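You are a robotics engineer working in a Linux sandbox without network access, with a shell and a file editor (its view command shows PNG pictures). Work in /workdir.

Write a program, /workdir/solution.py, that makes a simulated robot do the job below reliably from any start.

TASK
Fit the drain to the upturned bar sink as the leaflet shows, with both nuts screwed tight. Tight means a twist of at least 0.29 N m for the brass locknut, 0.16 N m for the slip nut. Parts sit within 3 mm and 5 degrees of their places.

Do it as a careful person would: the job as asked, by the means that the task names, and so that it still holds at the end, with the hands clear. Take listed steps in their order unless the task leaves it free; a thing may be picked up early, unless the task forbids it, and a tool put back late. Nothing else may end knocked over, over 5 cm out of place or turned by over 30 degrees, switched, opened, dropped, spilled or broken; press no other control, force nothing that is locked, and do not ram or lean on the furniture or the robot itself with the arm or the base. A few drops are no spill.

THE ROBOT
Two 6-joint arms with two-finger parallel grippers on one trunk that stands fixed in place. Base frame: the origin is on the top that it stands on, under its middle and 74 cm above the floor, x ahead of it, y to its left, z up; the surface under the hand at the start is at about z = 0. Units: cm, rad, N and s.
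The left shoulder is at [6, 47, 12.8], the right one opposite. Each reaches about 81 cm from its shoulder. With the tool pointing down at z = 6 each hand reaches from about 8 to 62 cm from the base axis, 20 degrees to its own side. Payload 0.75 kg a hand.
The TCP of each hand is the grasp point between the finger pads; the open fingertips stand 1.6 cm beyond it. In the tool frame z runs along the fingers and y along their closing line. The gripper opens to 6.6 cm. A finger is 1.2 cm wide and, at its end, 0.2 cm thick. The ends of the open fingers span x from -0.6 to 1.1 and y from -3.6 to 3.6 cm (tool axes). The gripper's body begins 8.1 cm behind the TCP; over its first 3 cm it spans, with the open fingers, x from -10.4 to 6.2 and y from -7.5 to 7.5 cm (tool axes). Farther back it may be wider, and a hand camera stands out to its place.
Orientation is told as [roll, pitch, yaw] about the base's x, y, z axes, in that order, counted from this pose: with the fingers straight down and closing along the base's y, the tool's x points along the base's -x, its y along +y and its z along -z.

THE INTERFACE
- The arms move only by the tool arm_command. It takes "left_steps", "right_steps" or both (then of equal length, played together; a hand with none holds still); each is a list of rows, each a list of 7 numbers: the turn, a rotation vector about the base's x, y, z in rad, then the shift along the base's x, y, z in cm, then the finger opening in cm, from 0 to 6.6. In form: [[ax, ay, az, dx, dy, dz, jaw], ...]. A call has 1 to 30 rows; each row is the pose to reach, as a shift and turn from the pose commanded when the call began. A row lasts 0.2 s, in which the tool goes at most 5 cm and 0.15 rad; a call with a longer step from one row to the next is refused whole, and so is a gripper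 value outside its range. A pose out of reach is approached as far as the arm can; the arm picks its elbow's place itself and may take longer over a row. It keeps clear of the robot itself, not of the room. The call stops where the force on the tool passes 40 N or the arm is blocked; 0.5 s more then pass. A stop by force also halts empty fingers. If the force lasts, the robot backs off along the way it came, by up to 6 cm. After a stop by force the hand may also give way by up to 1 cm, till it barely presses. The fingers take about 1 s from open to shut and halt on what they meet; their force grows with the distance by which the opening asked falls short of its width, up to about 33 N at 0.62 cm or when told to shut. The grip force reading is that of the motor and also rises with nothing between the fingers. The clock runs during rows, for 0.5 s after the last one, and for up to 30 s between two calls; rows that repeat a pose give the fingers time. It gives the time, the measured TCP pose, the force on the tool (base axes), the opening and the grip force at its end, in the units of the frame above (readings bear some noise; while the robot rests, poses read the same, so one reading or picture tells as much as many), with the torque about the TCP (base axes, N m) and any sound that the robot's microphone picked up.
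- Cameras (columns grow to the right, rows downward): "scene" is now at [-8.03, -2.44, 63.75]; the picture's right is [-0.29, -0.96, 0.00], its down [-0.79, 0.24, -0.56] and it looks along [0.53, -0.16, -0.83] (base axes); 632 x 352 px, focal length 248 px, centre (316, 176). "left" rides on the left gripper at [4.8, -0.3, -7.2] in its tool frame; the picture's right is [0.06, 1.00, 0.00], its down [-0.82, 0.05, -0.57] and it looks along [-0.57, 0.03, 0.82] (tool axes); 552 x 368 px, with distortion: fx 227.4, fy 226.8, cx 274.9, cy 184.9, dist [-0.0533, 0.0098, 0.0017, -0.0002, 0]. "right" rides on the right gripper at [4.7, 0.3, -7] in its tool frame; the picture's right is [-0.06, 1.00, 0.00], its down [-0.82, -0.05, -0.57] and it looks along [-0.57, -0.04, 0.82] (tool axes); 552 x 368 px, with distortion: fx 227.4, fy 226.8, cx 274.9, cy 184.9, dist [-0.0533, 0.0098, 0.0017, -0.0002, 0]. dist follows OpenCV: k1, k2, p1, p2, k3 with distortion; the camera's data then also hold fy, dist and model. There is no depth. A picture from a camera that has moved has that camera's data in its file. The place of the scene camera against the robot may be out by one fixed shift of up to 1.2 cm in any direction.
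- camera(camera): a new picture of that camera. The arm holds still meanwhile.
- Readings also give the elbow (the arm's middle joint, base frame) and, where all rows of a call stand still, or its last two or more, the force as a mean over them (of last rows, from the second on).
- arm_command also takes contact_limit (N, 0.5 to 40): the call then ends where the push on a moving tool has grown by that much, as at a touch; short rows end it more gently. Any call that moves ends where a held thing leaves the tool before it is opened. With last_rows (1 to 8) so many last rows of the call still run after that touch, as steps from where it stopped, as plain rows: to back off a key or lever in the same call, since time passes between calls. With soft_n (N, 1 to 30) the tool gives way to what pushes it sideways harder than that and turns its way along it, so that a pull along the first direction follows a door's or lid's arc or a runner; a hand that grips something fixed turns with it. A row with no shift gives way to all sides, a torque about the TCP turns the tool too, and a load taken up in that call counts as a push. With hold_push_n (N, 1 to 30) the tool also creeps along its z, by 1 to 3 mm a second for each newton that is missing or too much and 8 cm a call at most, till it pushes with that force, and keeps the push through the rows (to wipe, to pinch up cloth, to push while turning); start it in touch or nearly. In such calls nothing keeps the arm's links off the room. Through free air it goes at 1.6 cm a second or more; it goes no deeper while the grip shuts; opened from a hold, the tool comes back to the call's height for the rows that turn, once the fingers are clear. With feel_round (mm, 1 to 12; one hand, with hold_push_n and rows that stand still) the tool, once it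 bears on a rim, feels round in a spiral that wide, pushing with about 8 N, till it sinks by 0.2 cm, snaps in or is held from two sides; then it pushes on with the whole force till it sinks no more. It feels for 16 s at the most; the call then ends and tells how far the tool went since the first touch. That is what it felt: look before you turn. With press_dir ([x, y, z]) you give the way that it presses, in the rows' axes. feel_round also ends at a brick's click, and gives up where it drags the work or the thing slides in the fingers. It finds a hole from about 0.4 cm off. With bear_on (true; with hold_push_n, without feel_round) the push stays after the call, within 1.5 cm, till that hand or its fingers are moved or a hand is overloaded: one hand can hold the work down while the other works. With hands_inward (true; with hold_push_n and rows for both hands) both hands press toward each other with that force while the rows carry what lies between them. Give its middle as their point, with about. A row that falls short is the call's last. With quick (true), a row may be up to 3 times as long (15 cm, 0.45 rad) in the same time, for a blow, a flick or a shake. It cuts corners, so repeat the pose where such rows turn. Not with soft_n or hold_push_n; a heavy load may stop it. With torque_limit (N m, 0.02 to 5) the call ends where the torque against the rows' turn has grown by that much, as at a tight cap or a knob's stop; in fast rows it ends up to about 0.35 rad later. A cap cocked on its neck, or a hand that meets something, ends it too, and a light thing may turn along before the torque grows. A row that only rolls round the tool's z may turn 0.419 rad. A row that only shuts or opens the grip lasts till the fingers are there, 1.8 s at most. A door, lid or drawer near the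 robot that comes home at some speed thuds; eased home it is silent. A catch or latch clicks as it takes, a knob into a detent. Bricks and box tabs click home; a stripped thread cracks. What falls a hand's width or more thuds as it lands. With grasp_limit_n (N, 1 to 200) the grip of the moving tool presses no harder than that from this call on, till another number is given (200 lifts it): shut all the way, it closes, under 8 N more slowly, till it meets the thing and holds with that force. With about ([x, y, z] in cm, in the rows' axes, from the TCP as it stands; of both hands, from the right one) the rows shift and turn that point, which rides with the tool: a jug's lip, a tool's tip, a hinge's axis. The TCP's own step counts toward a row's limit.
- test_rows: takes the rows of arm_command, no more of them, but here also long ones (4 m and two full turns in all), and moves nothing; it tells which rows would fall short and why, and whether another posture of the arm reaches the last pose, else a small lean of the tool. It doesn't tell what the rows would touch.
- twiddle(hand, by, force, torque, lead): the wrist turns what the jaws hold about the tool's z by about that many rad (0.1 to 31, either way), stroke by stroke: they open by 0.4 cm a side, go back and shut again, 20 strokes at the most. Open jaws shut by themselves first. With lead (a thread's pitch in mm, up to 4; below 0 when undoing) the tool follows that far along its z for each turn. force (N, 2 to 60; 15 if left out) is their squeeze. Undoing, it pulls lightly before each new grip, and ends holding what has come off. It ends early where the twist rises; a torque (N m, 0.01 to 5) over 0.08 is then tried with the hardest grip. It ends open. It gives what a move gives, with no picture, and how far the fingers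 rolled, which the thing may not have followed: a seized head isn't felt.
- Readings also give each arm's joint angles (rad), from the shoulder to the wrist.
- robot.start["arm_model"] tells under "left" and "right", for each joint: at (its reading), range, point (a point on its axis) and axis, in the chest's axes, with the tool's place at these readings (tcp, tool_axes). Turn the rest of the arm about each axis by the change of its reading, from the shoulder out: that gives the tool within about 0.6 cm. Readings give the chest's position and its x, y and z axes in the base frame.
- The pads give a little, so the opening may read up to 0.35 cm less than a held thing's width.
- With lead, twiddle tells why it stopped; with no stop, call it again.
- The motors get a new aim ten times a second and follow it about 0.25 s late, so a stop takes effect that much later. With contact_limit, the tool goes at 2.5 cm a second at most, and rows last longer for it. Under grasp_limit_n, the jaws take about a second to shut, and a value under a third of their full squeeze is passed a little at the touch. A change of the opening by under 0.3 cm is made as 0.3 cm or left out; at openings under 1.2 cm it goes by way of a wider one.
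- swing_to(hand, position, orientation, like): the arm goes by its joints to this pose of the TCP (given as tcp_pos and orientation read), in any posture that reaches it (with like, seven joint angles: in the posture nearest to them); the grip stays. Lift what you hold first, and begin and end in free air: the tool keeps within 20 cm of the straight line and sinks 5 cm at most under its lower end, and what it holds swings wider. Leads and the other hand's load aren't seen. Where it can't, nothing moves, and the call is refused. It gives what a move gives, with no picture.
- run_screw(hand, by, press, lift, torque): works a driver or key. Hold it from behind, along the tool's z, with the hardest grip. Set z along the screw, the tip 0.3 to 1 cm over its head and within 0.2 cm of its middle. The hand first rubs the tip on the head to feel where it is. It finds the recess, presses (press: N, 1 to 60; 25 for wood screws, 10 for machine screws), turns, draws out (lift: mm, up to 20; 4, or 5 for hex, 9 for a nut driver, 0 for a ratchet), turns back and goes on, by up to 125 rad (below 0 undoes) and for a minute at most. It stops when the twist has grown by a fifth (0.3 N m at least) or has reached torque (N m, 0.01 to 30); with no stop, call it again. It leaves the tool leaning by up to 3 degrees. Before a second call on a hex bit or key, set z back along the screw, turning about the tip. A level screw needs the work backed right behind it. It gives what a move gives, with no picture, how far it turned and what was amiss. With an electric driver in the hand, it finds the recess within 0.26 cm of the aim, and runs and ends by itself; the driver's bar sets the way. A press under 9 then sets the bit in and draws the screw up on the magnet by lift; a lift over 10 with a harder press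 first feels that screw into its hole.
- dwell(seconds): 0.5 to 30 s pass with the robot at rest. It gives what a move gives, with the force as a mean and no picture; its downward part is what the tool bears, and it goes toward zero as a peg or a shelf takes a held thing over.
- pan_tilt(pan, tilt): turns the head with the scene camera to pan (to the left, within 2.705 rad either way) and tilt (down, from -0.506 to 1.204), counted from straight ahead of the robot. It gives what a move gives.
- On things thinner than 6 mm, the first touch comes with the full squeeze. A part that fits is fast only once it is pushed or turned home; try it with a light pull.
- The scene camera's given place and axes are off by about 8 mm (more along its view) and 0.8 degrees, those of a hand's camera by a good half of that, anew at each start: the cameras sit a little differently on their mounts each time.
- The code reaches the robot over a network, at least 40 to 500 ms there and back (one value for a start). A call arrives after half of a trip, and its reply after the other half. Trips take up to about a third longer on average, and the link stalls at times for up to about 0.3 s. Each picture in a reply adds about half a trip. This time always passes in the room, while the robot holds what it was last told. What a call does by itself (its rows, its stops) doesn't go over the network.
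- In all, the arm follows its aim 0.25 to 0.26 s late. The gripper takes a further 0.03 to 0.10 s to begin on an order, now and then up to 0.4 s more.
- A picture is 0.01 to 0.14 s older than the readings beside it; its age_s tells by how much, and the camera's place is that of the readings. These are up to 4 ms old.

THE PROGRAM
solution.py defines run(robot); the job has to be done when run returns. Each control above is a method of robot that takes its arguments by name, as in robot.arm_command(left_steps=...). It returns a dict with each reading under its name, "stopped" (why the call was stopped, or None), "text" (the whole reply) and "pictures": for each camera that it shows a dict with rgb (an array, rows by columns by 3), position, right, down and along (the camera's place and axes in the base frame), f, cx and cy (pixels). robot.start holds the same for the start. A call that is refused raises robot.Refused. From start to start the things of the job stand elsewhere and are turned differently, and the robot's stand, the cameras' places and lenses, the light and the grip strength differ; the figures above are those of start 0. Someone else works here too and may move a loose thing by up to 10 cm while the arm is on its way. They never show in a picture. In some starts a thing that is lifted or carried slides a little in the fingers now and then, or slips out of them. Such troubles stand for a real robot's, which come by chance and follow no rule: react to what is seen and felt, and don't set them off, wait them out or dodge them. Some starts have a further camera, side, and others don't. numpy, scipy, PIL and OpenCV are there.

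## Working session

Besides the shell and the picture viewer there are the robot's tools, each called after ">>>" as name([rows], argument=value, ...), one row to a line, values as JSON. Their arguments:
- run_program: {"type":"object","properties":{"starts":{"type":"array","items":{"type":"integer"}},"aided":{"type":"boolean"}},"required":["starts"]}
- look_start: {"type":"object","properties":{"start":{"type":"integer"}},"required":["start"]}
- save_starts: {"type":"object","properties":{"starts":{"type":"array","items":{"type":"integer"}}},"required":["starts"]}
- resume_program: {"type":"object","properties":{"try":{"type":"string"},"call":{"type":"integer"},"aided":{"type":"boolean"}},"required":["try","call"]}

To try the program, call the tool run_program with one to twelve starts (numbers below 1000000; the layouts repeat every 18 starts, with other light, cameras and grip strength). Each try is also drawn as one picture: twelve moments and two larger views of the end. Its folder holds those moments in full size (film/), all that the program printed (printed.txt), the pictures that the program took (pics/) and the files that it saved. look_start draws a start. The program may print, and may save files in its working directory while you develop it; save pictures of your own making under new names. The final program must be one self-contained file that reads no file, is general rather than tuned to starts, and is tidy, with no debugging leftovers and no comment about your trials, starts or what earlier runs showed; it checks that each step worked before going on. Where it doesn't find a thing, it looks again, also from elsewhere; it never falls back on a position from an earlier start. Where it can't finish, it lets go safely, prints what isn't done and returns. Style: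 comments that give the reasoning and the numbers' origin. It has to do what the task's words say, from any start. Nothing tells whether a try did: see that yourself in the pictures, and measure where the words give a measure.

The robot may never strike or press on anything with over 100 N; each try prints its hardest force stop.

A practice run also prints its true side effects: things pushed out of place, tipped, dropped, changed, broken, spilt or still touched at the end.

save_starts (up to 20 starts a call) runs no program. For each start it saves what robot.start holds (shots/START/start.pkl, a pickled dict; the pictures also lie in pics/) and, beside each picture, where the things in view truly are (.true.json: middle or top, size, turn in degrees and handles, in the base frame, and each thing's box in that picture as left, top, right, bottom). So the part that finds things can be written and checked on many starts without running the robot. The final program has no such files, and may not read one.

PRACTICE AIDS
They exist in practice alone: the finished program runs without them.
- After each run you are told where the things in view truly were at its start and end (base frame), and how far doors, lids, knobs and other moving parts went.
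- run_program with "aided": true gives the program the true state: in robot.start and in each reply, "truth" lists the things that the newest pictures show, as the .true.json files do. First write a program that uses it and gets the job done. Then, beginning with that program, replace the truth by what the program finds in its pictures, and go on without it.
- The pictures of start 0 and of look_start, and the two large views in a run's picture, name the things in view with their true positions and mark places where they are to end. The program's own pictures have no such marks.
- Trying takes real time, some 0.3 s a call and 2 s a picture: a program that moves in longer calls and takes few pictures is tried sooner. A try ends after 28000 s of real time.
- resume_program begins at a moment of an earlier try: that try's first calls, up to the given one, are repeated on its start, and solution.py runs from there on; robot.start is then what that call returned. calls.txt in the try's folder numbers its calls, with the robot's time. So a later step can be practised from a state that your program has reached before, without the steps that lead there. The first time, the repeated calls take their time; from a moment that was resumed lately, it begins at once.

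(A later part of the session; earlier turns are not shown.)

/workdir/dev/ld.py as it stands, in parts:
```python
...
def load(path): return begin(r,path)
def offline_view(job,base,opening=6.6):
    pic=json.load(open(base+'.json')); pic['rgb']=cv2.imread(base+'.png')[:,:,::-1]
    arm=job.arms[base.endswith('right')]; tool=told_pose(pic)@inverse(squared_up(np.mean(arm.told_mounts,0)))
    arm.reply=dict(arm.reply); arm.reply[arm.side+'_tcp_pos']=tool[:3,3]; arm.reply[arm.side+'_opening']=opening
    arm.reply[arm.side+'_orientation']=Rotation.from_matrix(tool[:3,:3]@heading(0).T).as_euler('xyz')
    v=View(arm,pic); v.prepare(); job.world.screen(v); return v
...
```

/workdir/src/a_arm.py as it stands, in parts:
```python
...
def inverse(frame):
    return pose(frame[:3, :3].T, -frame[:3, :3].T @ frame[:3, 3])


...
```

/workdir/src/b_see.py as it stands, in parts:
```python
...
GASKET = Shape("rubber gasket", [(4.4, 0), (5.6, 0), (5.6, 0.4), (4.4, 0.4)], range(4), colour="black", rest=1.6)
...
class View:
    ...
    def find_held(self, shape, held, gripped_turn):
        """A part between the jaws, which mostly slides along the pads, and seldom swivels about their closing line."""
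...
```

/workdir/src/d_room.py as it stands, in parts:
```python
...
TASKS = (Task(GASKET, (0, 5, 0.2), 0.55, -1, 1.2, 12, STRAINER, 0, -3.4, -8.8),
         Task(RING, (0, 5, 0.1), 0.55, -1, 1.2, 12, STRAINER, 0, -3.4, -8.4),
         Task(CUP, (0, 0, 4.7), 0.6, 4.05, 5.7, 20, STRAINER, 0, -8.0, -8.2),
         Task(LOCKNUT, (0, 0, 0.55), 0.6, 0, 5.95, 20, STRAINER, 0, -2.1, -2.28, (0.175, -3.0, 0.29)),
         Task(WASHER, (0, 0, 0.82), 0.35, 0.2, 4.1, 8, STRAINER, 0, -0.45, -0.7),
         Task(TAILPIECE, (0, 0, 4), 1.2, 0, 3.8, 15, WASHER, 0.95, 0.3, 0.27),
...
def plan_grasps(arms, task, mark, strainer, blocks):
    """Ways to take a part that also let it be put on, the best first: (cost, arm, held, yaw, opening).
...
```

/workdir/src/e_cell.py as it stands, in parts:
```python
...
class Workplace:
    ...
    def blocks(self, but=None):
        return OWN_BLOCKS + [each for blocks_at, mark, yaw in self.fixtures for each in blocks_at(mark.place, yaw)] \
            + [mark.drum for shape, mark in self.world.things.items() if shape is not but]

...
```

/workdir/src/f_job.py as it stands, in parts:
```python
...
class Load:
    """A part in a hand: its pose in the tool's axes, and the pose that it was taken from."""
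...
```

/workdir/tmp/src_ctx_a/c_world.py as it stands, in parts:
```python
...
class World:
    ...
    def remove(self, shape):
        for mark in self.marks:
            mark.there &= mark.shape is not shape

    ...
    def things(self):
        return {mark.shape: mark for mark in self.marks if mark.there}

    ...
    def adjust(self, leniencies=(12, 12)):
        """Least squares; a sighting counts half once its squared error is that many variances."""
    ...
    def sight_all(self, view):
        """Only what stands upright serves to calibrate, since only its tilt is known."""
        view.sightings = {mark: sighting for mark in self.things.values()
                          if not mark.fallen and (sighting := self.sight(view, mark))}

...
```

```bash
cd /workdir; cat dev/hooks.py dev/r1.py dev/r5.py dev/mk.sh dev/ld.py dev/ed.py; tail -30 runs/022_start91/log.txt; tail -20 runs/022_start91/printed.txt; tail -5 runs/022_start91/calls.txt
```

```text
# ------------------------------------------------------------------ dev hooks
import pickle,time,os,sys,traceback
np.set_printoptions(precision=3,suppress=True,linewidth=200)
T0=time.time(); NPIC=[0]; ROBOT=[None]
LOG=[None]
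def log(*a):
    if LOG[0] is None: LOG[0]=sys.stdout if os.environ.get('OFFLINE') else open('log.txt','w')
    print(*a,file=LOG[0],flush=True)
def note(*a): log('  [c%d %ds]'%(ROBOT[0].calls,time.time()-T0),*[round(float(x),3) if isinstance(x,(float,np.floating)) else x for x in a])
def debug_view(view,items):
    im=cv2.resize(np.clip(255*(np.clip(view.image[:,:,::-1],0,255)/255.)**0.8,0,255).astype(np.uint8),None,fx=2,fy=2,interpolation=cv2.INTER_CUBIC)
    for shape,fr in items:
        for u in view.project(view.template(shape,fr,5)[0]): cv2.circle(im,tuple(int(a) for a in np.round((u+.5)*2-.5)),1,(0,255,0),-1)
    cv2.imwrite('dbg_%03d.jpg'%ROBOT[0].calls,im[::-1,::-1])
class Counted:
    def __init__(s,r,calls): s.r=r; s.calls=calls; s.start=r.start; s.Refused=r.Refused; s.truth={}; s.seen(r.start)
    def seen(s,reply):
        for t in reply.get('truth') or []:
            o=s.truth.get(t['name'])
            if o and (np.linalg.norm(np.subtract(o['centre'],t['centre']))>0.8 or abs(o['tilt']-t['tilt'])>2): log('      truth c%d'%s.calls,t['name'],t['centre'],t['tilt'])
            elif o: continue
            s.truth[t['name']]=t
    def __getattr__(s,n):
        f=getattr(s.r,n)
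        def g(**k):
            s.calls+=1; reply=f(**k); s.seen(reply)
            if reply.get('stopped') or 'out of reach' in reply.get('text',''): note('STOPPED',n,reply.get('stopped'),reply['text'][:300].replace('\n',' | '))
            return reply
        return g
NAMED={k:v for k,v in list(globals().items()) if isinstance(v,Shape) or isinstance(v,type) and v.__module__==Shape.__module__ or k in ('sink_blocks','rack_blocks')}
NAMED.update({'task%d'%i:t for i,t in enumerate(TASKS)})
class P(pickle.Pickler):
    def persistent_id(s,o):
        if o is ROBOT[0]: return 'robot'
        if isinstance(o,(Shape,type,Task,type(sink_blocks))):
            for k,v in NAMED.items():
                if v is o: return k
class U(pickle.Unpickler):
    def persistent_load(s,k): return ROBOT[0] if k=='robot' else NAMED[k]
def save(job,tag):
    for v in job.world.views: v.forget()
    for a in job.arms: a.reply={k:v for k,v in a.reply.items() if k!='pictures'}
    with open('ck_%s.pkl'%tag,'wb') as f: P(f).dump((job,ROBOT[0].calls))
    note('CHECKPOINT',tag)
def begin(robot,path=None):
    ROBOT[0]=Counted(robot,0)
    if path is None: return Job(ROBOT[0])
    job,ROBOT[0].calls=U(open('/workdir/runs/'+path,'rb')).load()
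    for m in job.world.marks:
        if not hasattr(m,'turn'): m.turn,m.fallen=np.eye(3),False
    if not hasattr(job,'picks'): job.picks,job.puts=Counter(),Counter()
    return job
def report(job):
    for sh,m in job.world.things.items(): note(sh.name,m.place,sum(m in v.sightings for v in job.world.views))
def report(job):
    for sh,m in job.world.things.items(): note(sh.name,m.place,sum(m in v.sightings for v in job.world.views))
def work(job,first=0,screwed=True):
    try:
        for k,task in list(enumerate(TASKS))[first:]:
            if k>first or screwed:
                persist(job.fit,task); save(job,'%d'%(k+1))
            if task.thread: persist(job.screw,task); save(job,'%ds'%(k+1))
        print('ALL DONE'); note('ALL DONE')
    except Trouble as t:
        print('TROUBLE',t); note('TROUBLE',t); save(job,'trouble')
    job.finish()
def run(robot):
    job=begin(robot)
    job.prepare(); report(job); save(job,'0')
    work(job)
def true_of(shape): return [v for k,v in ROBOT[0].truth.items() if shape.name in k][0]
def fling(job,task,rng):
    L=job.load; arm=L.arm; k=int(rng.integers(3,17)); rows=arm.rows; where=[None]
    def bad(path):
        R=rows(path)
        for r in R[k:]: r[6]=min(task.width+1.6,OPEN)
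        where[0]=(arm.tool_at(path[min(k,len(path)-1)])@L.held)[:3,3]
        return R[:k+2]
    cost,yaw=best_yaw(arm,L.held,[job.strainer+Z*(task.entry+HOVER),job.strainer+Z*task.loose])
    hover=tool_for(L.held,job.strainer+Z*(task.entry+HOVER),yaw); aside=0 if task.by_wall else task.shape.radius+2.5
    goal=max((moved(hover,hover[:3,1]*side*aside) for side in (-1,1)),key=arm.ease)
    play=arm.play
    def cut(path,finer=True):
        arm.command(bad(path[:30])); arm.aim=arm.aim_for(path[min(k+1,len(path)-1,29)]) if arm.sure else arm.aim; return True
    for o in job.arms:
        if o is not arm: job.park(o)
    if not arm.sure: return None
    arm.play=cut
    try: job.fly(arm,goal)
    except Mishap: pass
    finally: del arm.play
    arm.set_jaw(OPEN); job.lose(); job.robot.dwell(seconds=3)
    return k,where[0]
def run(robot):
    job=begin(robot); rng=np.random.default_rng(int(abs(robot.start['left_tcp_pos'][0])*1000))
    job.prepare(); report(job); save(job,'0'); dead=set(); n=0
    for rnd in range(2):
        for i in rng.permutation(7):
            task=TASKS[i]; sh=task.shape
            if sh in dead: continue
            job.picks.clear()
            try:
                persist(job.pick,task); origin=job.load.origin; was=job.load.frame[:3,3]
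                r=fling(job,task,rng)
                if r is None: job.set_down(); continue
                try: persist(job.hunt,sh,job.last_seen[sh])
                finally:
                    ROBOT[0].truth.clear(); job.robot.camera(camera='scene'); t=[v for k,v in ROBOT[0].truth.items() if sh.name in k]
                    m=job.world.things.get(sh); n+=1
                    note('DROP',sh.name,r[0],'from',r[1].round(0),'true',t and (t[0]['centre'],t[0]['tilt']),'seen',m and (carry(m.frame,Z*sh.top/2).round(1),round(np.degrees(tilt(m.frame)))),'sink',job.strainer.round(0)); save(job,'d%d'%n)
                persist(job.pick,task); note('RETAKEN',sh.name); job.load.origin=pose(place=origin[:3,3]) if tilt(origin)<0.05 else origin
                job.set_down(); persist(job.hunt,sh,job.last_seen[sh])
            except Exception as t:
                note('FAILED',sh.name,repr(t)); dead.add(sh)
                if not isinstance(t,Trouble): log(traceback.format_exc())
                if job.load: job.load.arm.set_jaw(OPEN); job.load=None
    job.finish()
#!/bin/bash
cd /workdir; cat src/[a-f]_*.py dev/hooks.py $1 > solution.py; python3 -c "import ast;ast.parse(open('solution.py').read())"
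import os; os.environ['OFFLINE']='1'
import pickle,sys,time,glob,json
for f in sorted(glob.glob('/workdir/src/[a-f]_*.py'))+['/workdir/dev/hooks.py']: exec(compile(open(f).read(),f,'exec'))
class Rb: pass
r=Rb(); r.start=pickle.load(open('/workdir/shots/0/start.pkl','rb')); r.Refused=Exception
def load(path): return begin(r,path)
def offline_view(job,base,opening=6.6):
    pic=json.load(open(base+'.json')); pic['rgb']=cv2.imread(base+'.png')[:,:,::-1]
    arm=job.arms[base.endswith('right')]; tool=told_pose(pic)@inverse(squared_up(np.mean(arm.told_mounts,0)))
    arm.reply=dict(arm.reply); arm.reply[arm.side+'_tcp_pos']=tool[:3,3]; arm.reply[arm.side+'_opening']=opening
    arm.reply[arm.side+'_orientation']=Rotation.from_matrix(tool[:3,:3]@heading(0).T).as_euler('xyz')
    v=View(arm,pic); v.prepare(); job.world.screen(v); return v
def pics(run,first=0): return [f[:-4] for f in sorted(glob.glob(f'/workdir/runs/{run}/pics/*.png')) if int(f.split('/')[-1][:3])>=first and 'scene' not in f]
def edit(p,*pairs):
    p='/workdir/'+p; s=open(p).read()
    for a,b in pairs:
        if isinstance(a,tuple):
            i=s.index(a[0]); j=s.index(a[1],i) if a[1] else len(s); s=s[:i]+b+s[j:]
        else:
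            assert s.count(a)==1,(p,a,s.count(a)); s=s.replace(a,b)
    open(p,'w').write(s)
  [c292 1010s] plan friction ring [34.068 16.172  0.002] left 1.096 -0.2 0.873 2.6 False
  [c294 1024s] spot friction ring [(0.52, False, array([34.15 , 16.294,  0.   ]), array([0., 0., 1.])), (0.4, False, array([34.151, 16.294,  0.   ]), array([0., 0., 1.])), (0.38, False, array([34.147, 16.299,  0.   ]), array([0., 0., 1.])), (0.3, False, array([34.155, 16.295,  0.   ]), array([0., 0., 1.]))]
  [c294 1025s] MISHAP the friction ring is not where it was
  [c294 1033s] plan friction ring [33.956 16.353  0.005] left 1.256 0.3 -2.618 2.6 False
  [c297 1054s] spot friction ring [(0.28, False, array([33.777, 15.95 ,  0.   ]), array([0., 0., 1.])), (0.15, False, array([34.675, 16.896,  1.6  ]), array([0., 0., 1.])), (0.13, False, array([33.819, 15.945,  0.   ]), array([0., 0., 1.])), (0.09, True, array([34.114, 16.619,  1.356]), array([-0.015,  0.244,  0.97 ]))]
  [c297 1054s] MISHAP the friction ring is not where it was
  [c297 1059s] plan friction ring [33.832 16.158  0.005] left 1.269 -0.3 2.793 2.6 False
  [c299 1076s] spot friction ring [(0.49, False, array([33.952, 16.178,  0.   ]), array([0., 0., 1.])), (0.48, False, array([33.948, 16.187,  0.   ]), array([0., 0., 1.])), (0.33, True, array([34.177, 16.435,  0.903]), array([0.117, 0.111, 0.987])), (0.3, False, array([33.961, 16.206,  0.   ]), array([0., 0., 1.]))]
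  [c299 1076s] MISHAP the friction ring is not where it was
  [c299 1078s] plan friction ring [33.851 16.322  0.005] left 1.3 0.4 -2.443 2.6 False
  [c301 1095s] spot friction ring [(0.27, False, array([33.813, 15.856,  0.   ]), array([0., 0., 1.])), (0.21, False, array([33.812, 15.852,  0.   ]), array([0., 0., 1.])), (0.09, True, array([34.186, 16.743,  1.331]), array([0.09 , 0.22 , 0.971])), (0.09, True, array([35.131, 17.606,  1.361]), array([0.215, 0.116, 0.97 ]))]
  [c301 1096s] MISHAP the friction ring is not where it was
  [c301 1100s] plan friction ring [33.854 16.134  0.005] left 1.284 0.4 -2.443 2.6 False
  [c303 1114s] spot friction ring [(0.31, False, array([33.784, 15.855,  0.   ]), array([0., 0., 1.])), (0.21, False, array([33.783, 15.855,  0.   ]), array([0., 0., 1.])), (0.12, True, array([34.058, 16.478,  0.745]), array([0.058, 0.12 , 0.991])), (0.08, True, array([34.044, 16.509,  1.152]), array([-0.038,  0.205,  0.978]))]
  [c303 1115s] MISHAP the friction ring is not where it was
  [c303 1120s] plan friction ring [33.833 16.138  0.005] left 1.338 -0.2 2.793 2.6 False
  [c305 1133s] spot friction ring [(0.46, False, array([33.882, 16.197,  0.   ]), array([0., 0., 1.])), (0.41, False, array([33.882, 16.196,  0.   ]), array([0., 0., 1.])), (0.31, False, array([33.894, 16.21 ,  0.   ]), array([0., 0., 1.])), (0.27, True, array([34.139, 16.378,  0.802]), array([0.108, 0.094, 0.99 ]))]
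  [c305 1134s] MISHAP the friction ring is not where it was
  [c305 1140s] plan friction ring [33.84  16.305  0.005] left 1.392 -0.3 2.793 2.6 False
  [c307 1152s] spot friction ring [(0.51, False, array([33.952, 16.154,  0.   ]), array([0., 0., 1.])), (0.47, False, array([33.944, 16.152,  0.   ]), array([0., 0., 1.])), (0.29, True, array([34.171, 16.406,  0.891]), array([0.117, 0.109, 0.987])), (0.28, False, array([33.953, 16.169,  0.   ]), array([0., 0., 1.]))]
  [c307 1153s] MISHAP the friction ring is not where it was
  [c307 1153s] FAILED friction ring Trouble('the friction ring is not where it was, and 7 goes have not helped')
  [c307 1157s] plan rubber gasket [17.034 27.539  1.56 ] left 1.275 0.1 0.175 2.6 False
  [c320 1191s] grip rubber gasket [-0.086  0.049 -0.078] [-0.066 -0.081 -0.099] 1.01 10.5
  [c322 1197s] held [-0.107  0.009 -0.119  0.014 -0.016] 0.641
  [c327 1217s] spot rubber gasket [(0.73, False, array([19.195, 27.627,  0.   ]), array([0., 0., 1.])), (0.61, False, array([19.196, 27.624,  0.   ]), array([0., 0., 1.])), (0.56, False, array([19.203, 27.622,  0.   ]), array([0., 0., 1.])), (0.49, False, array([19.197, 27.629,  0.   ]), array([0., 0., 1.]))]
  [c328 1220s] DROP rubber gasket 6 from [17. 27. 23.] true [] seen (array([19.2, 27.6,  0.2]), 0) sink [23.  0. 20.]
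  [c328 1220s] CHECKPOINT d7
  [c328 1226s] plan rubber gasket [19.195 27.65   0.001] left 2.256 0.0 -0.175 2.6 False
  [c339 1254s] grip rubber gasket [0.074 0.014 0.065] [ 0.074  0.115 -0.044] 1.09 10.7
Going at it again: the friction ring is not where it was.
Going at it again: the friction ring is not where it was.
Going at it again: the friction ring is not where it was.
Going at it again: the friction ring is not where it was.
Going at it again: the friction ring is not where it was.
Going at it again: the friction ring is not where it was.
337 758.0 s arm_command
338 759.3 s arm_command
339 761.1 s arm_command
340 763.1 s arm_command
341 763.2 s camera
```

```bash
cd /workdir; ls runs/022_start91 | head -80; ls -la runs/022_start91/pics | tail -5; cat runs/022_start91/printed.txt | tail -5; free -g; nproc; ls runs | tail -14; du -sh runs
```

```text
calls.txt
ck_0.pkl
ck_d1.pkl
ck_d2.pkl
ck_d3.pkl
ck_d4.pkl
ck_d5.pkl
ck_d6.pkl
ck_d7.pkl
dbg_075.jpg
dbg_080.jpg
dbg_083.jpg
dbg_086.jpg
dbg_099.jpg
dbg_106.jpg
dbg_120.jpg
dbg_125.jpg
dbg_136.jpg
dbg_144.jpg
dbg_160.jpg
dbg_165.jpg
dbg_184.jpg
dbg_194.jpg
dbg_204.jpg
dbg_209.jpg
dbg_225.jpg
dbg_235.jpg
dbg_237.jpg
dbg_249.jpg
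dbg_254.jpg
dbg_256.jpg
dbg_259.jpg
dbg_270.jpg
dbg_276.jpg
dbg_286.jpg
dbg_291.jpg
dbg_294.jpg
dbg_297.jpg
dbg_299.jpg
dbg_301.jpg
dbg_303.jpg
dbg_305.jpg
dbg_307.jpg
dbg_322.jpg
dbg_327.jpg
film
film.png
log.txt
pics
printed.txt
solution.py
-rw-r--r-- 1 agent agent 313313 Jan  1  1970 371_scene.png
-rw-r--r-- 1 agent agent    273 Jan  1  1970 373_left.json
-rw-r--r-- 1 agent agent 249652 Jan  1  1970 373_left.png
-rw-r--r-- 1 agent agent    276 Jan  1  1970 384_left.json
-rw-r--r-- 1 agent agent 245824 Jan  1  1970 384_left.png
Going at it again: the friction ring is not where it was.
Going at it again: the friction ring is not where it was.
Going at it again: the friction ring is not where it was.
Going at it again: the friction ring is not where it was.
Going at it again: the friction ring is not where it was.
               total        used        free      shared  buff/cache   available
Mem:               3           0           3           0           0           3
Swap:              0           0           0
2
021_start86
021_start88
022_start101
022_start103
022_start90
022_start91
022_start92
022_start93
022_start94
022_start95
022_start96
022_start97
022_start98
022_start99
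2.2G	runs
```

```bash
cd /workdir; cat > dev/t36.py <<'E'
exec(open('/workdir/dev/ld.py').read())
import resource
job=load('022_start91/ck_d7.pkl')
t=time.time()
arm=job.arms[0]; task=TASKS[0]; mark=job.world.things[GASKET]
plans=plan_grasps(job.arms,task,mark,job.strainer,job.blocks(but=GASKET))
_,arm,held,yaw,op=plans[job.picks[GASKET]//2%len(plans)]
job.world.remove(GASKET); job.load=Load(arm,task,held,mark.frame)
v=offline_view(job,'/workdir/runs/022_start91/pics/384_left',1.09); job.world.views.append(v)
v.blockers.append((GASKET,inverse(arm.mount)@held))
job.world.sight_all(v); job.world.adjust(); print(time.time()-t)
s=v.find_held(GASKET,held,held[:3,:3]); print(s and s.quality,time.time()-t)
print(resource.getrusage(resource.RUSAGE_SELF).ru_maxrss/1e3,'MB')
E
python3 dev/t36.py; dmesg 2>/dev/null | tail -5; cat /sys/fs/cgroup/memory.events 2>/dev/null; cat /sys/fs/cgroup/memory.max /sys/fs/cgroup/memory.peak 2>/dev/null
```

```text
5.504427194595337
0.6038961038961039 18.166847944259644
587.144 MB
```

```bash
cd /workdir; cat tmp/drops.txt | cut -c1-220 | sort -k5,6 | head -160
```

```text
90 c80 pressure cup 10 from [ 44 -28 23] true ([43.9, -30.8, 2.6], 0) seen (([ 43.8, -30.6, 2.6]), 0) sink [32 -5 20] OK
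92 c365 pressure cup 10 from [ 23 -31 23] true [] seen (([ 21.4, -33.2, 2.6]), 0) sink [22 0 20] OK
92 c410 friction ring 10 from [34 22 24] true [] seen (([32 , 27.8, 1.7]), 0) sink [22 0 20] OK
93 c308 friction ring 10 from [40 35 24] true ([39.9, 37.0, 1.0], 9) seen (([39.3, 37 , 0.1]), 0) sink [32 10 20] OK
93 c390 sealing washer 10 from [19 -9 24] true ([20.7, -20.1, 0.8], 0) seen (([ 20 , -19.9, 0.8]), 0) sink [32 10 20] OK
96 c476 pressure cup 10 from [ 43 -11 23] true ([46.5, 4.4, 3.8], 122) seen None sink [28 -0 20] FAILED pressure cup Trouble('the pressure cup is nowhere to be seen')
96 c675 sealing washer 10 from [ 20 -16 24] true ([19.7, -17.3, 0.8], 0) seen (([ 19.9, -17.6, 0.8]), 0) sink [28 -0 20] OK
98 c176 slip nut 10 from [36 44 25] true ([35.0, 46.4, 0.8], 0) seen (([34.8, 46.8, 0.8]), 0) sink [27 0 20] OK
101 c138 pressure cup 11 from [ 47 -20 23] true ([50.4, -25.8, 2.6], 0) seen (([ 50.8, -25.6, 2.6]), 0) sink [33 -5 20] OK
103 c234 sealing washer 11 from [ 20 -15 24] true ([11.2, -20.2, 0.8], 0) seen (([ 11.2, -20.1, 0.8]), 0) sink [22 5 20] OK
90 c265 friction ring 11 from [41 13 24] true ([41.3, 14.9, 1.5], 14) seen (([41 , 15 , 1.5]), 14) sink [32 -5 20] OK
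93 c451 sealing washer 11 from [20 -6 24] true ([20.0, -11.0, 0.8], 0) seen (([ 19.3, -10.9, 0.8]), 0) sink [32 10 20] OK
96 c136 rubber gasket 11 from [27 18 24] true ([17.4, 26.4, 0.4], 178) seen (([18.3, 26.3, 0.2]), 0) sink [28 -0 20] OK
98 c296 sealing washer 11 from [ 12 -17 26] true ([8.4, -16.1, 0.8], 0) seen (([ 8.5, -15.8, 0.8]), 0) sink [27 0 20] OK
101 c205 slip nut 12 from [47 28 26] true ([46.0, 27.3, 2.0], 29) seen (([46.7, 27.4, 0.8]), 0) sink [33 -5 20] FAILED slip nut Trouble('no hand can take the slip nut where it lies')
103 c81 slip nut 12 from [24 48 25] true ([25.1, 49.7, 0.8], 180) seen (([24.9, 49.7, 0.8]), 0) sink [22 5 20] OK
90 c221 sealing washer 12 from [ 24 -29 24] true ([23.2, -30.7, 0.8], 0) seen (([ 23.1, -30.6, 0.8]), 0) sink [32 -5 20] OK
91 c260 sealing washer 12 from [ 17 -12 24] true [] seen (([ 15 , -31.3, 0.8]), 0) sink [23 0 20] OK
92 c320 sealing washer 12 from [27 -4 24] true ([34.4, -31.0, 0.8], 180) seen (([ 34.4, -30.9, 0.8]), 0) sink [22 0 20] OK
92 c602 slip nut 12 from [31 30 26] true [] seen (([30.9, 35.2, 0.8]), 0) sink [22 0 20] OK
93 c352 pressure cup 12 from [44 -8 23] true ([45.1, -7.6, 3.0], 4) seen (([44.6, -7.3, 2.6]), 0) sink [32 10 20] OK
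93 c422 pressure cup 12 from [44 -8 23] true ([44.6, -11.3, 2.6], 0) seen (([ 44 , -11.1, 2.6]), 0) sink [32 10 20] OK FAILED pressure cup Mishap('the pressure cup slipped out of the fingers')
93 c487 rubber gasket 12 from [31 28 24] true ([31.5, 28.1, 1.8], 17) seen (([30.7, 28.2, 1.8]), 0) sink [32 10 20] OK
97 c429 pressure cup 12 from [31 -8 23] true ([30.5, -14.3, 2.6], 0) seen (([ 30 , -14.6, 2.6]), 0) sink [27 10 20] OK
97 c488 friction ring 12 from [35 32 24] true ([35.4, 33.7, 1.3], 12) seen (([35.5, 33.3, 1.2]), 11) sink [27 10 20] OK
97 c548 sealing washer 12 from [34 6 24] true ([62.3, 1.8, 0.8], 180) seen (([ 23.5, -13.8, 1.6]), 45) sink [27 10 20] FAILED sealing washer Trouble('no hand can take the sealing washer where it lies')
98 c82 friction ring 12 from [36 16 24] true ([36.1, 19.2, 1.2], 12) seen (([36 , 19.6, 1.2]), 12) sink [27 0 20] OK
99 c211 rubber gasket 12 from [25 20 24] true ([25.0, 20.6, 2.0], 3) seen (([25 , 20.5, 1.8]), 0) sink [27 -0 20] OK
103 c590 slip nut 13 from [25 48 26] true ([20.0, 44.6, 0.8], 180) seen (([19.9, 44.4, 0.8]), 0) sink [22 5 20] OK
90 c161 slip nut 13 from [39 19 27] true ([41.5, 22.9, 1.2], 0) seen None sink [32 -5 20] FAILED slip nut Trouble('the slip nut is nowhere to be seen')
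91 c166 slip nut 13 from [31 38 26] true ([29.8, 39.4, 0.8], 0) seen (([29.8, 39.4, 0.8]), 0) sink [23 0 20] OK
93 c118 slip nut 13 from [37 42 27] true ([34.6, 72.4, 0.8], 180) seen None sink [32 10 20] FAILED slip nut Trouble('the slip nut is nowhere to be seen')
95 c310 pressure cup 13 from [ 40 -28 23] true ([42.7, -31.1, 2.6], 0) seen None sink [27 -5 20] FAILED pressure cup Trouble('the pressure cup is nowhere to be seen')
95 c370 friction ring 13 from [34 8 24] true ([36.4, 12.3, 1.3], 168) seen (([36.1, 12.4, 1.3]), 12) sink [27 -5 20] OK
95 c80 sealing washer 13 from [ 34 -28 24] true ([33.7, -31.8, 0.8], 0) seen (([ 33.5, -31.7, 0.8]), 0) sink [27 -5 20] OK
96 c594 rubber gasket 13 from [28 12 24] true ([26.9, 16.0, 3.7], 140) seen (([27.4, 14.6, 1.8]), 0) sink [28 -0 20] OK
98 c376 slip nut 13 from [40 36 26] true ([38.6, 41.9, 2.7], 90) seen (([ 36.5, -29.6, 1.6]), 18) sink [27 0 20] FAILED slip nut Trouble('no hand can take the slip nut where it lies')
103 c417 pressure cup 14 from [ 30 -13 23] true ([33.9, -18.1, 2.6], 0) seen (([ 33.9, -18 , 2.6]), 0) sink [22 5 20] OK
94 c447 sealing washer 14 from [25 -7 24] true [] seen (([ 21.7, -25.6, 0.8]), 0) sink [27 5 20] OK
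94 c531 slip nut 14 from [35 32 27] true [] seen (([35.3, 40.6, 0.8]), 0) sink [27 5 20] OK
95 c464 rubber gasket 14 from [26 13 24] true ([26.7, 15.3, 2.1], 177) seen (([26.4, 15.2, 1.8]), 0) sink [27 -5 20] OK
99 c335 pressure cup 14 from [30 -1 24] true ([65.6, -1.7, 3.8], 122) seen None sink [27 -0 20] FAILED pressure cup Trouble('the pressure cup is nowhere to be seen')
101 c80 friction ring 15 from [36 1 24] true ([45.6, 20.7, 1.0], 171) seen (([46.8, 22.6, 0.1]), 0) sink [33 -5 20] OK
95 c249 slip nut 15 from [35 17 27] true ([36.2, 20.3, 2.1], 20) seen None sink [27 -5 20] FAILED slip nut Trouble('the slip nut is nowhere to be seen')
95 c334 friction ring 15 from [32 3 24] true ([39.6, 16.3, 1.2], 169) seen (([39.4, 16.5, 1 ]), 10) sink [27 -5 20] OK
95 c406 sealing washer 15 from [ 33 -21 24] true ([36.8, -25.2, 0.8], 180) seen (([ 36.6, -25.1, 0.8]), 0) sink [27 -5 20] OK
97 c260 rubber gasket 15 from [28 16 24] true ([27.3, 12.6, 16.4], 65) seen None sink [27 10 20] FAILED rubber gasket Trouble('the rubber gasket is nowhere to be seen')
101 c390 sealing washer 16 from [ 45 -19 25] true ([45.9, -21.5, 0.8], 180) seen (([ 46.3, -21.4, 0.8]), 0) sink [33 -5 20] OK
90 c178 rubber gasket 16 from [32 -2 24] true ([23.2, 25.3, 1.1], 9) seen (([22.8, 25.3, 0.2]), 0) sink [32 -5 20] OK FAILED rubber gasket Mishap('the rubber gasket slipped out of the fingers')
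91 c292 friction ring 16 from [29 6 24] true [] seen (([34.1, 16.2, 0.1]), 0) sink [23 0 20] FAILED friction ring Trouble('the friction ring is not where it was, and 7 goes have not helped')
91 c87 pressure cup 16 from [30 -3 22] true ([58.8, -13.0, 2.6], 0) seen (([ 58.8, -12.9, 2.6]), 0) sink [22 0 20] OK
93 c187 rubber gasket 16 from [33 16 24] true ([32.6, 36.5, 1.5], 168) seen (([31.6, 36.7, 1.8]), 0) sink [32 10 20] OK
93 c529 friction ring 16 from [36 27 24] true ([36.8, 28.1, 1.4], 13) seen (([36.3, 28 , 0.1]), 0) sink [32 10 20] OK
96 c495 friction ring 16 from [32 18 24] true ([34.9, 20.8, 1.4], 14) seen (([35.7, 20.3, 1.4]), 14) sink [28 -0 20] OK
97 c171 pressure cup 16 from [35 4 23] true ([62.3, -28.5, 2.6], 0) seen (([ 61.6, -29.2, 2.6]), 0) sink [27 10 20] OK
98 c211 sealing washer 16 from [ 24 -25 28] true ([17.7, -38.6, 0.8], 0) seen (([ 18 , -38.4, 0.8]), 0) sink [27 0 20] OK
98 c419 pressure cup 16 from [ 41 -19 23] true ([44.1, -21.3, 2.6], 0) seen (([ 44.2, -20.8, 2.6]), 0) sink [27 0 20] OK FAILED pressure cup Trouble('the pressure cup is nowhere to be seen')
92 c194 rubber gasket 3 from [17 27 15] true ([16.9, 26.3, 1.8], 0) seen (([16.7, 26.3, 1.8]), 0) sink [22 0 20] OK
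95 c151 rubber gasket 3 from [22 23 15] true ([24.0, 22.7, 0.6], 1) seen (([23.6, 22.6, 0.2]), 0) sink [27 -5 20] OK
96 c174 friction ring 3 from [38 27 15] true ([37.0, 27.3, 1.7], 0) seen (([37.9, 26.7, 1.7]), 0) sink [28 -0 20] OK
96 c209 pressure cup 3 from [ 49 -15 14] true ([49.0, -14.1, 2.6], 0) seen (([ 49.2, -14.9, 2.6]), 0) sink [28 -0 20] OK
99 c466 friction ring 3 from [37 28 15] true ([36.9, 27.7, 1.7], 0) seen (([36.8, 27.7, 1.7]), 0) sink [27 -0 20] OK FAILED sealing washer Trouble('no hand can take the sealing washer where it lies')
103 c323 rubber gasket 4 from [18 30 18] true ([18.6, 29.8, 1.4], 12) seen (([18.5, 29.8, 1.4]), 13) sink [22 5 20] OK
103 c381 friction ring 4 from [32 33 18] true ([32.0, 32.8, 1.7], 0) seen (([31.8, 32.8, 1.7]), 0) sink [22 5 20] OK FAILED friction ring Mishap('the friction ring slipped out of the fingers')
90 c474 friction ring 4 from [42 23 18] true ([41.9, 23.0, 1.7], 0) seen (([41.6, 23.2, 1.7]), 0) sink [32 -5 20] OK
94 c489 rubber gasket 4 from [23 31 18] true [] seen (([21.6, 30.8, 1.8]), 0) sink [27 5 20] OK
96 c250 sealing washer 4 from [ 18 -22 18] true ([16.8, -22.8, 0.8], 0) seen (([ 16.9, -23.1, 0.8]), 0) sink [28 -0 20] OK
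98 c389 friction ring 4 from [37 28 18] true ([36.9, 27.9, 1.7], 0) seen (([36.7, 28.3, 1.7]), 0) sink [27 0 20] OK
99 c359 friction ring 4 from [37 27 18] true ([37.1, 27.6, 1.7], 0) seen (([37 , 27.5, 1.7]), 0) sink [27 -0 20] OK
101 c479 pressure cup 5 from [ 50 -30 20] true [] seen (([ 53.1, -25.7, 2.6]), 0) sink [33 -5 20] OK
103 c548 rubber gasket 5 from [19 30 21] true ([18.2, 30.1, 1.5], 14) seen (([18.1, 30.1, 1.4]), 13) sink [22 5 20] OK
92 c237 slip nut 5 from [23 40 21] true ([18.6, 41.2, 0.8], 0) seen (([18.2, 41.3, 0.8]), 0) sink [22 0 20] OK
97 c83 slip nut 5 from [36 58 21] true ([36.3, 58.3, 0.8], 0) seen (([36.6, 57.9, 0.8]), 0) sink [27 10 20] OK FAILED slip nut Mishap('the slip nut slipped out of the fingers')
99 c180 slip nut 5 from [21 41 21] true ([21.4, 41.5, 0.8], 0) seen (([21.3, 41.5, 0.8]), 0) sink [27 -0 20] OK
101 c223 rubber gasket 6 from [27 23 23] true ([30.0, 23.1, 0.4], 2) seen (([30.4, 23.2, 0.2]), 0) sink [33 -5 20] OK FAILED rubber gasket Mishap('the rubber gasket slipped out of the fingers')
90 c508 sealing washer 6 from [ 21 -33 23] true ([20.5, -33.4, 0.8], 0) seen (([ 20.4, -33.3, 0.8]), 0) sink [32 -5 20] OK
91 c328 rubber gasket 6 from [17 27 23] true [] seen (([19.2, 27.6, 0.2]), 0) sink [23 0 20]
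92 c558 sealing washer 6 from [ 31 -17 23] true ([29.9, -17.6, 0.8], 180) seen (([ 29.9, -17.5, 0.8]), 0) sink [22 0 20] OK
92 c641 pressure cup 6 from [ 20 -36 22] true [] seen (([ 19.7, -35.9, 2.6]), 0) sink [22 0 20] OK
94 c194 pressure cup 6 from [ 45 -20 22] true [] seen (([ 42.4, -18.4, 2.6]), 0) sink [27 5 20] OK
96 c290 slip nut 6 from [34 40 23] true ([32.3, 41.0, 0.8], 0) seen (([33.5, 40.4, 0.8]), 0) sink [28 -0 20] OK
97 c320 sealing washer 6 from [43 -2 23] true ([43.6, -1.2, 0.8], 0) seen (([43.3, -1.7, 0.8]), 0) sink [27 10 20] OK
99 c408 rubber gasket 6 from [25 24 23] true ([18.6, 32.1, 1.1], 171) seen (([18.4, 31.8, 0.2]), 0) sink [27 -0 20] OK
94 c234 rubber gasket 7 from [23 32 24] true [] seen (([27.7, 30.4, 1.4]), 13) sink [27 5 20] OK
94 c277 slip nut 7 from [27 50 24] true [] seen (([24.7, 49.1, 0.8]), 0) sink [27 5 20] OK
94 c615 pressure cup 7 from [ 45 -20 23] true [] seen (([ 44.6, -19.9, 2.6]), 0) sink [27 5 20] OK
94 c82 friction ring 7 from [37 33 24] true ([37.2, 31.9, 1.7], 0) seen (([36.9, 32.1, 1.7]), 0) sink [27 5 20] OK
98 c145 pressure cup 7 from [ 39 -33 23] true ([41.4, -32.2, 2.6], 0) seen (([ 41.7, -31.8, 2.6]), 0) sink [27 0 20] OK
99 c132 sealing washer 7 from [ 25 -23 24] true ([22.6, -32.6, 0.8], 180) seen (([ 22.5, -32.6, 0.8]), 0) sink [27 -0 20] OK
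92 c467 rubber gasket 8 from [20 24 24] true [] seen (([20.7, 25.9, 1.1]), 9) sink [22 0 20] OK
94 c577 friction ring 8 from [36 32 24] true [] seen (([36.2, 34 , 1.7]), 0) sink [27 5 20] OK
98 c265 rubber gasket 8 from [22 27 24] true ([20.1, 20.9, 2.0], 176) seen (([20 , 21.2, 1.8]), 0) sink [27 0 20] FAILED rubber gasket Trouble('the rubber gasket is not where it was, and 7 goes have not helped')
101 c300 sealing washer 9 from [ 49 -43 24] true ([46.7, -42.2, 0.8], 180) seen (([ 47 , -42 , 0.8]), 0) sink [33 -5 20] OK
101 c422 friction ring 9 from [42 21 24] true [] seen (([42.2, 19.3, 1.6]), 16) sink [33 -5 20] OK
103 c275 pressure cup 9 from [ 30 -29 23] true ([31.3, -31.4, 2.6], 0) seen (([ 31.3, -31.2, 2.6]), 0) sink [22 5 20] OK
103 c505 sealing washer 9 from [ 19 -20 24] true ([17.7, -22.2, 0.8], 0) seen (([ 17.7, -22.1, 0.8]), 0) sink [22 5 20] OK
90 c555 pressure cup 9 from [ 44 -31 23] true ([42.7, -34.7, 2.6], 0) seen (([ 42.6, -34.5, 2.6]), 0) sink [32 -5 20] OK FAILED pressure cup Mishap('the pressure cup slipped out of the fingers')
92 c509 friction ring 9 from [32 25 24] true [] seen (([31.8, 27.4, 1.7]), 0) sink [22 0 20] OK FAILED friction ring Mishap('the friction ring slipped out of the fingers')
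94 c319 sealing washer 9 from [ 24 -24 24] true [] seen (([ 23.7, -41.4, 0.8]), 0) sink [27 5 20] OK
96 c387 slip nut 9 from [35 37 25] true ([33.1, 39.6, 0.8], 0) seen (([34.3, 39 , 0.8]), 0) sink [28 -0 20] OK
97 c362 friction ring 9 from [37 36 24] true ([37.0, 37.3, 1.7], 0) seen (([37 , 36.8, 1.7]), 0) sink [27 10 20] OK
99 c437 slip nut 9 from [23 39 25] true ([21.1, 46.1, 0.8], 0) seen (([21 , 46.2, 0.8]), 0) sink [27 -0 20] OK FAILED slip nut Mishap('the left arm was stopped on its way')
101 c173 locknut 4 from [ 31 -29 17] true ([31.9, -28.4, 0.6], 0) seen (([ 32.2, -28.3, 0.5]), 0) sink [33 -5 20] OK FAILED locknut Mishap('the locknut slipped out of the fingers')
101 c258 tailpiece 6 from [ 23 -26 26] true ([33.4, -43.4, 2.0], 91) seen (([ 33.4, -42.8, 2 ]), 91) sink [33 -5 20] OK
101 c335 tailpiece 5 from [ 23 -26 24] true ([20.9, -33.0, 2.0], 91) seen (([ 21.3, -32.9, 2.1]), 89) sink [33 -5 20] OK
103 c125 locknut 10 from [ 7 -21 24] true ([4.7, -20.4, 0.6], 180) seen (([ 4.6, -20.3, 0.5]), 0) sink [22 5 20] OK
103 c459 locknut 7 from [ 7 -24 24] true ([6.0, -24.5, 0.6], 180) seen (([ 5.8, -24.5, 0.6]), 0) sink [22 5 20] OK
90 c304 tailpiece 6 from [ 39 -49 26] true ([29.5, -41.5, 2.0], 91) seen (([ 29.3, -41.5, 2.3]), 86) sink [32 -5 20] OK
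90 c344 locknut 7 from [ 30 -34 24] true ([30.4, -37.0, 0.6], 0) seen (([ 30.4, -36.8, 0.5]), 0) sink [32 -5 20] OK
90 c382 locknut 5 from [ 30 -34 21] true ([29.9, -34.1, 0.6], 0) seen (([ 29.9, -34 , 0.5]), 0) sink [32 -5 20] OK
90 c413 tailpiece 6 from [ 39 -49 26] true ([31.9, -39.6, 2.0], 91) seen (([ 31.6, -39.6, 2.4]), 84) sink [32 -5 20] OK
91 c126 locknut 11 from [ 24 -17 24] true ([22.8, -23.5, 0.6], 0) seen (([ 22.8, -23.4, 0.6]), 0) sink [23 0 20] OK
91 c210 tailpiece 13 from [ 41 -19 27] true ([38.2, -12.3, 4.0], 180) seen (([ 38.4, -12 , 4 ]), 0) sink [23 0 20] OK
92 c282 locknut 8 from [ 18 -20 23] true ([17.1, -22.5, 0.6], 0) seen (([ 17 , -22.5, 0.6]), 0) sink [22 0 20] OK
92 c545 locknut 15 from [ 21 -15 24] true [] seen (([ 20.2, -15.7, 0.5]), 0) sink [22 0 20] FAILED locknut Trouble('no hand can take the locknut where it lies')
93 c248 locknut 9 from [ 23 -20 24] true ([22.1, -22.2, 0.6], 0) seen (([ 21.4, -22.1, 0.6]), 0) sink [32 10 20] OK FAILED locknut Mishap('the locknut slipped out of the fingers')
94 c118 tailpiece 4 from [ 32 -29 21] true ([32.1, -28.9, 4.0], 0) seen (([ 32.1, -28.8, 4 ]), 0) sink [27 5 20] OK
94 c160 locknut 15 from [ 22 -17 27] true ([24.6, -16.0, 0.6], 180) seen (([ 24.4, -15.8, 0.6]), 0) sink [27 5 20] OK
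94 c355 locknut 6 from [ 4 -10 23] true ([3.1, -12.4, 0.6], 180) seen (([ 2.7, -12.3, 0.5]), 0) sink [27 5 20] OK
94 c392 tailpiece 4 from [ 32 -29 21] true [] seen (([ 32.5, -28.5, 4 ]), 0) sink [27 5 20] OK
95 c112 tailpiece 14 from [ 36 -14 27] true ([55.1, -30.5, 2.0], 91) seen (([ 54.9, -30.3, 2 ]), 92) sink [27 -5 20] OK
95 c448 tailpiece 5 from [ 48 -30 24] true ([65.3, -30.3, 2.0], 91) seen (([ 64.8, -30.4, 2.2]), 88) sink [27 -5 20] FAILED tailpiece Trouble('no hand can take the tailpiece where it lies')
96 c341 locknut 8 from [ 10 -24 24] true ([9.0, -24.5, 0.6], 0) seen (([ 8.9, -24.6, 0.6]), 0) sink [28 -0 20] OK
96 c578 locknut 12 from [ 15 -18 24] true ([14.6, -19.8, 3.0], 90) seen None sink [28 -0 20] FAILED locknut Trouble('the locknut is nowhere to be seen')
96 c641 tailpiece 15 from [ 38 -18 27] true ([38.8, -18.7, 4.0], 0) seen (([ 39 , -19.4, 4 ]), 0) sink [28 -0 20] OK
96 c86 tailpiece 8 from [ 41 -38 27] true ([41.3, -39.2, 4.0], 0) seen (([ 41 , -39.9, 4 ]), 0) sink [28 -0 20] OK
97 c276 locknut 10 from [ 15 -17 24] true ([14.2, -18.6, 0.6], 0) seen (([ 13.6, -18.8, 0.6]), 0) sink [27 10 20] OK
97 c393 locknut 11 from [ 16 -14 24] true ([17.7, -13.0, 0.6], 0) seen (([ 17.2, -13.1, 0.6]), 0) sink [27 10 20] OK FAILED locknut Mishap('the locknut slipped out of the fingers')
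98 c114 locknut 6 from [ 9 -27 23] true ([8.6, -26.3, 0.6], 0) seen (([ 8.7, -26.1, 0.6]), 0) sink [27 0 20] OK
98 c247 tailpiece 11 from [ 37 -10 27] true ([56.9, 0.6, 2.2], 90) seen (([58.1, 0.2, 2.5]), 99) sink [27 0 20] FAILED tailpiece Trouble('no hand can take the tailpiece where it lies')
98 c331 locknut 8 from [ 10 -27 24] true ([10.2, -27.8, 0.6], 0) seen (([ 10.3, -27.6, 0.6]), 0) sink [27 0 20] OK
99 c245 tailpiece 9 from [ 26 -36 27] true ([24.5, -38.6, 4.0], 0) seen (([ 24.4, -38.7, 4 ]), 0) sink [27 -0 20] OK
99 c392 tailpiece 14 from [ 32 -21 27] true ([23.6, -27.1, 2.0], 91) seen (([ 23.6, -27.3, 2.3]), 86) sink [27 -0 20] FAILED tailpiece Trouble('no hand can take the tailpiece where it lies')
99 c88 locknut 11 from [ 13 -14 26] true ([3.3, -11.8, 0.6], 0) seen (([ 3 , -11.6, 0.5]), 0) sink [27 -0 20] OK FAILED locknut Mishap('the locknut slipped out of the fingers')
95 c187 locknut 15 from [21 -3 24] true ([9.9, 1.7, 0.6], 180) seen (([9.6, 1.7, 0.6]), 0) sink [27 -5 20] FAILED locknut Trouble('no hand can take the locknut where it lies')
97 c149 tailpiece 13 from [24 1 27] true ([58.8, 27.1, -72.0], 91) seen (([ 69.2, -34.3, 2.1]), 93) sink [27 10 20] FAILED tailpiece Trouble('no hand can take the tailpiece where it lies')
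92 c94 tailpiece 11 from [32 -5 27] true ([63.3, -12.7, 4.0], 0) seen (([ 63.1, -12.4, 4 ]), 0) sink [22 0 20] FAILED tailpiece Trouble('the fingers did not get down to the tailpiece, and 7 goes have not helped')
103 c191 tailpiece 10 from [33 -8 27] true ([42.2, -53.5, 2.0], 91) seen (([ 41.9, -53.1, 2.4]), 85) sink [22 5 20] FAILED tailpiece Trouble('the right arm was stopped on its way, and 7 goes have not helped')
93 c159 tailpiece 13 from [33 -1 27] true ([69.3, -48.3, 2.0], 91) seen (([22.3, 23.1, 2.1]), 93) sink [32 10 20] FAILED tailpiece Trouble('no hand can take the tailpiece where it lies')
```

```bash
cd /workdir; grep -h "FAILED\|STOPPED" runs/022_start*/log.txt | cut -c1-200 | sed 's/\[c[0-9]* [0-9]*s\]//' | cut -c1-110 | sort | uniq -c | sort -rn | head -40; grep "FAILED" runs/022_start*/log.txt | cut -c1-200
```

```text
      5    FAILED tailpiece Trouble('no hand can take the tailpiece where it lies')
      4    STOPPED arm_command stopped in row 5 (left hand): the held thing left the tool; the commanded pose is now t
      4    FAILED pressure cup Trouble('the pressure cup is nowhere to be seen')
      4    FAILED locknut Mishap('the locknut slipped out of the fingers')
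      3    STOPPED arm_command stopped in row 8 (right hand): the held thing left the tool; the commanded pose is now 
      3    STOPPED arm_command stopped in row 6 (left hand): the held thing left the tool; the commanded pose is now t
      3    FAILED slip nut Trouble('the slip nut is nowhere to be seen')
      2    STOPPED arm_command stopped in row 9 (right hand): the force on the tool passed its limit at 40 N (the read
      2    STOPPED arm_command stopped in row 7 (right hand): the force on the tool passed its limit at 40 N (the read
      2    STOPPED arm_command stopped in row 6 (right hand): the held thing left the tool; the commanded pose is now 
      2    STOPPED arm_command stopped in row 6 (right hand): the force on the tool passed its limit at 40 N (the read
      2    STOPPED arm_command stopped in row 5 (right hand): the held thing left the tool; the commanded pose is now 
      2    STOPPED arm_command stopped in row 4 (right hand): the force on the tool passed its limit at 49 N (the read
      2    STOPPED arm_command stopped in row 3 (right hand): the force on the tool passed its limit at 46 N (the read
      2    STOPPED arm_command stopped in row 15 (right hand): the held thing left the tool; the commanded pose is now
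      2    STOPPED arm_command stopped in row 1 (right hand): the held thing left the tool; the commanded pose is now 
      2    FAILED slip nut Trouble('no hand can take the slip nut where it lies')
      2    FAILED sealing washer Trouble('no hand can take the sealing washer where it lies')
      2    FAILED rubber gasket Mishap('the rubber gasket slipped out of the fingers')
      2    FAILED pressure cup Mishap('the pressure cup slipped out of the fingers')
      2    FAILED locknut Trouble('no hand can take the locknut where it lies')
      2    FAILED friction ring Mishap('the friction ring slipped out of the fingers')
      1    STOPPED arm_command stopped in row 8 (left hand): the force on the tool passed its limit at 55 N (the readi
      1    STOPPED arm_command stopped in row 7 (left hand): the held thing left the tool; the commanded pose is now t
      1    STOPPED arm_command stopped in row 6 (right hand): the force on the tool passed its limit at 56 N (the read
      1    STOPPED arm_command stopped in row 6 (right hand): the arm was blocked (hand on something outside); the com
      1    STOPPED arm_command stopped in row 5 (right hand): the force on the tool passed its limit at 48 N (the read
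      1    STOPPED arm_command stopped in row 4 (right hand): the force on the tool passed its limit at 59 N (the read
      1    STOPPED arm_command stopped in row 4 (right hand): the force on the tool passed its limit at 50 N (the read
      1    STOPPED arm_command stopped in row 4 (right hand): the force on the tool passed its limit at 45 N (the read
      1    STOPPED arm_command stopped in row 4 (right hand): the arm was blocked; the commanded pose is now the measu
      1    STOPPED arm_command stopped in row 3 (right hand): the force on the tool passed its limit at 60 N (the read
      1    STOPPED arm_command stopped in row 3 (right hand): the force on the tool passed its limit at 52 N (the read
      1    STOPPED arm_command stopped in row 3 (right hand): the force on the tool passed its limit at 43 N (the read
      1    STOPPED arm_command stopped in row 3 (right hand): the force on the tool passed its limit at 40 N (the read
      1    STOPPED arm_command stopped in row 3 (left hand): the held thing left the tool; the commanded pose is now t
      1    STOPPED arm_command stopped in row 23 (left hand): the held thing left the tool; the commanded pose is now 
      1    STOPPED arm_command stopped in row 2 (right hand): the force on the tool passed its limit at 40 N (the read
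      1    STOPPED arm_command stopped in row 17 (left hand): the held thing left the tool; the commanded pose is now 
      1    STOPPED arm_command stopped in row 14 (right hand): the held thing left the tool; the commanded pose is now
runs/022_start101/log.txt:  [c181 695s] FAILED locknut Mishap('the locknut slipped out of the fingers')
runs/022_start101/log.txt:  [c207 777s] FAILED slip nut Trouble('no hand can take the slip nut where it lies')
runs/022_start101/log.txt:  [c235 901s] FAILED rubber gasket Mishap('the rubber gasket slipped out of the fingers')
runs/022_start103/log.txt:  [c215 804s] FAILED tailpiece Trouble('the right arm was stopped on its way, and 7 goes have not helped')
runs/022_start103/log.txt:  [c396 1498s] FAILED friction ring Mishap('the friction ring slipped out of the fingers')
runs/022_start90/log.txt:  [c161 676s] FAILED slip nut Trouble('the slip nut is nowhere to be seen')
runs/022_start90/log.txt:  [c195 837s] FAILED rubber gasket Mishap('the rubber gasket slipped out of the fingers')
runs/022_start90/log.txt:  [c566 2388s] FAILED pressure cup Mishap('the pressure cup slipped out of the fingers')
runs/022_start91/log.txt:  [c307 1153s] FAILED friction ring Trouble('the friction ring is not where it was, and 7 goes have not helped')
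runs/022_start92/log.txt:  [c173 537s] FAILED tailpiece Trouble('the fingers did not get down to the tailpiece, and 7 goes have not helped')
runs/022_start92/log.txt:  [c525 1847s] FAILED friction ring Mishap('the friction ring slipped out of the fingers')
runs/022_start92/log.txt:  [c545 1932s] FAILED locknut Trouble('no hand can take the locknut where it lies')
runs/022_start93/log.txt:  [c118 503s] FAILED slip nut Trouble('the slip nut is nowhere to be seen')
runs/022_start93/log.txt:  [c159 718s] FAILED tailpiece Trouble('no hand can take the tailpiece where it lies')
runs/022_start93/log.txt:  [c264 1076s] FAILED locknut Mishap('the locknut slipped out of the fingers')
runs/022_start93/log.txt:  [c434 1859s] FAILED pressure cup Mishap('the pressure cup slipped out of the fingers')
runs/022_start95/log.txt:  [c187 789s] FAILED locknut Trouble('no hand can take the locknut where it lies')
runs/022_start95/log.txt:  [c249 1050s] FAILED slip nut Trouble('the slip nut is nowhere to be seen')
runs/022_start95/log.txt:  [c310 1490s] FAILED pressure cup Trouble('the pressure cup is nowhere to be seen')
runs/022_start95/log.txt:  [c450 2052s] FAILED tailpiece Trouble('no hand can take the tailpiece where it lies')
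runs/022_start96/log.txt:  [c476 1994s] FAILED pressure cup Trouble('the pressure cup is nowhere to be seen')
runs/022_start96/log.txt:  [c578 2469s] FAILED locknut Trouble('the locknut is nowhere to be seen')
runs/022_start97/log.txt:  [c109 419s] FAILED slip nut Mishap('the slip nut slipped out of the fingers')
runs/022_start97/log.txt:  [c149 549s] FAILED tailpiece Trouble('no hand can take the tailpiece where it lies')
runs/022_start97/log.txt:  [c260 1008s] FAILED rubber gasket Trouble('the rubber gasket is nowhere to be seen')
runs/022_start97/log.txt:  [c406 1606s] FAILED locknut Mishap('the locknut slipped out of the fingers')
runs/022_start97/log.txt:  [c548 2103s] FAILED sealing washer Trouble('no hand can take the sealing washer where it lies')
runs/022_start98/log.txt:  [c251 948s] FAILED tailpiece Trouble('no hand can take the tailpiece where it lies')
runs/022_start98/log.txt:  [c282 1181s] FAILED rubber gasket Trouble('the rubber gasket is not where it was, and 7 goes have not helped')
runs/022_start98/log.txt:  [c376 1702s] FAILED slip nut Trouble('no hand can take the slip nut where it lies')
runs/022_start98/log.txt:  [c484 2288s] FAILED pressure cup Trouble('the pressure cup is nowhere to be seen')
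runs/022_start99/log.txt:  [c103 409s] FAILED locknut Mishap('the locknut slipped out of the fingers')
runs/022_start99/log.txt:  [c335 1227s] FAILED pressure cup Trouble('the pressure cup is nowhere to be seen')
runs/022_start99/log.txt:  [c394 1589s] FAILED tailpiece Trouble('no hand can take the tailpiece where it lies')
runs/022_start99/log.txt:  [c449 1857s] FAILED slip nut Mishap('the left arm was stopped on its way')
runs/022_start99/log.txt:  [c486 2011s] FAILED sealing washer Trouble('no hand can take the sealing washer where it lies')
```

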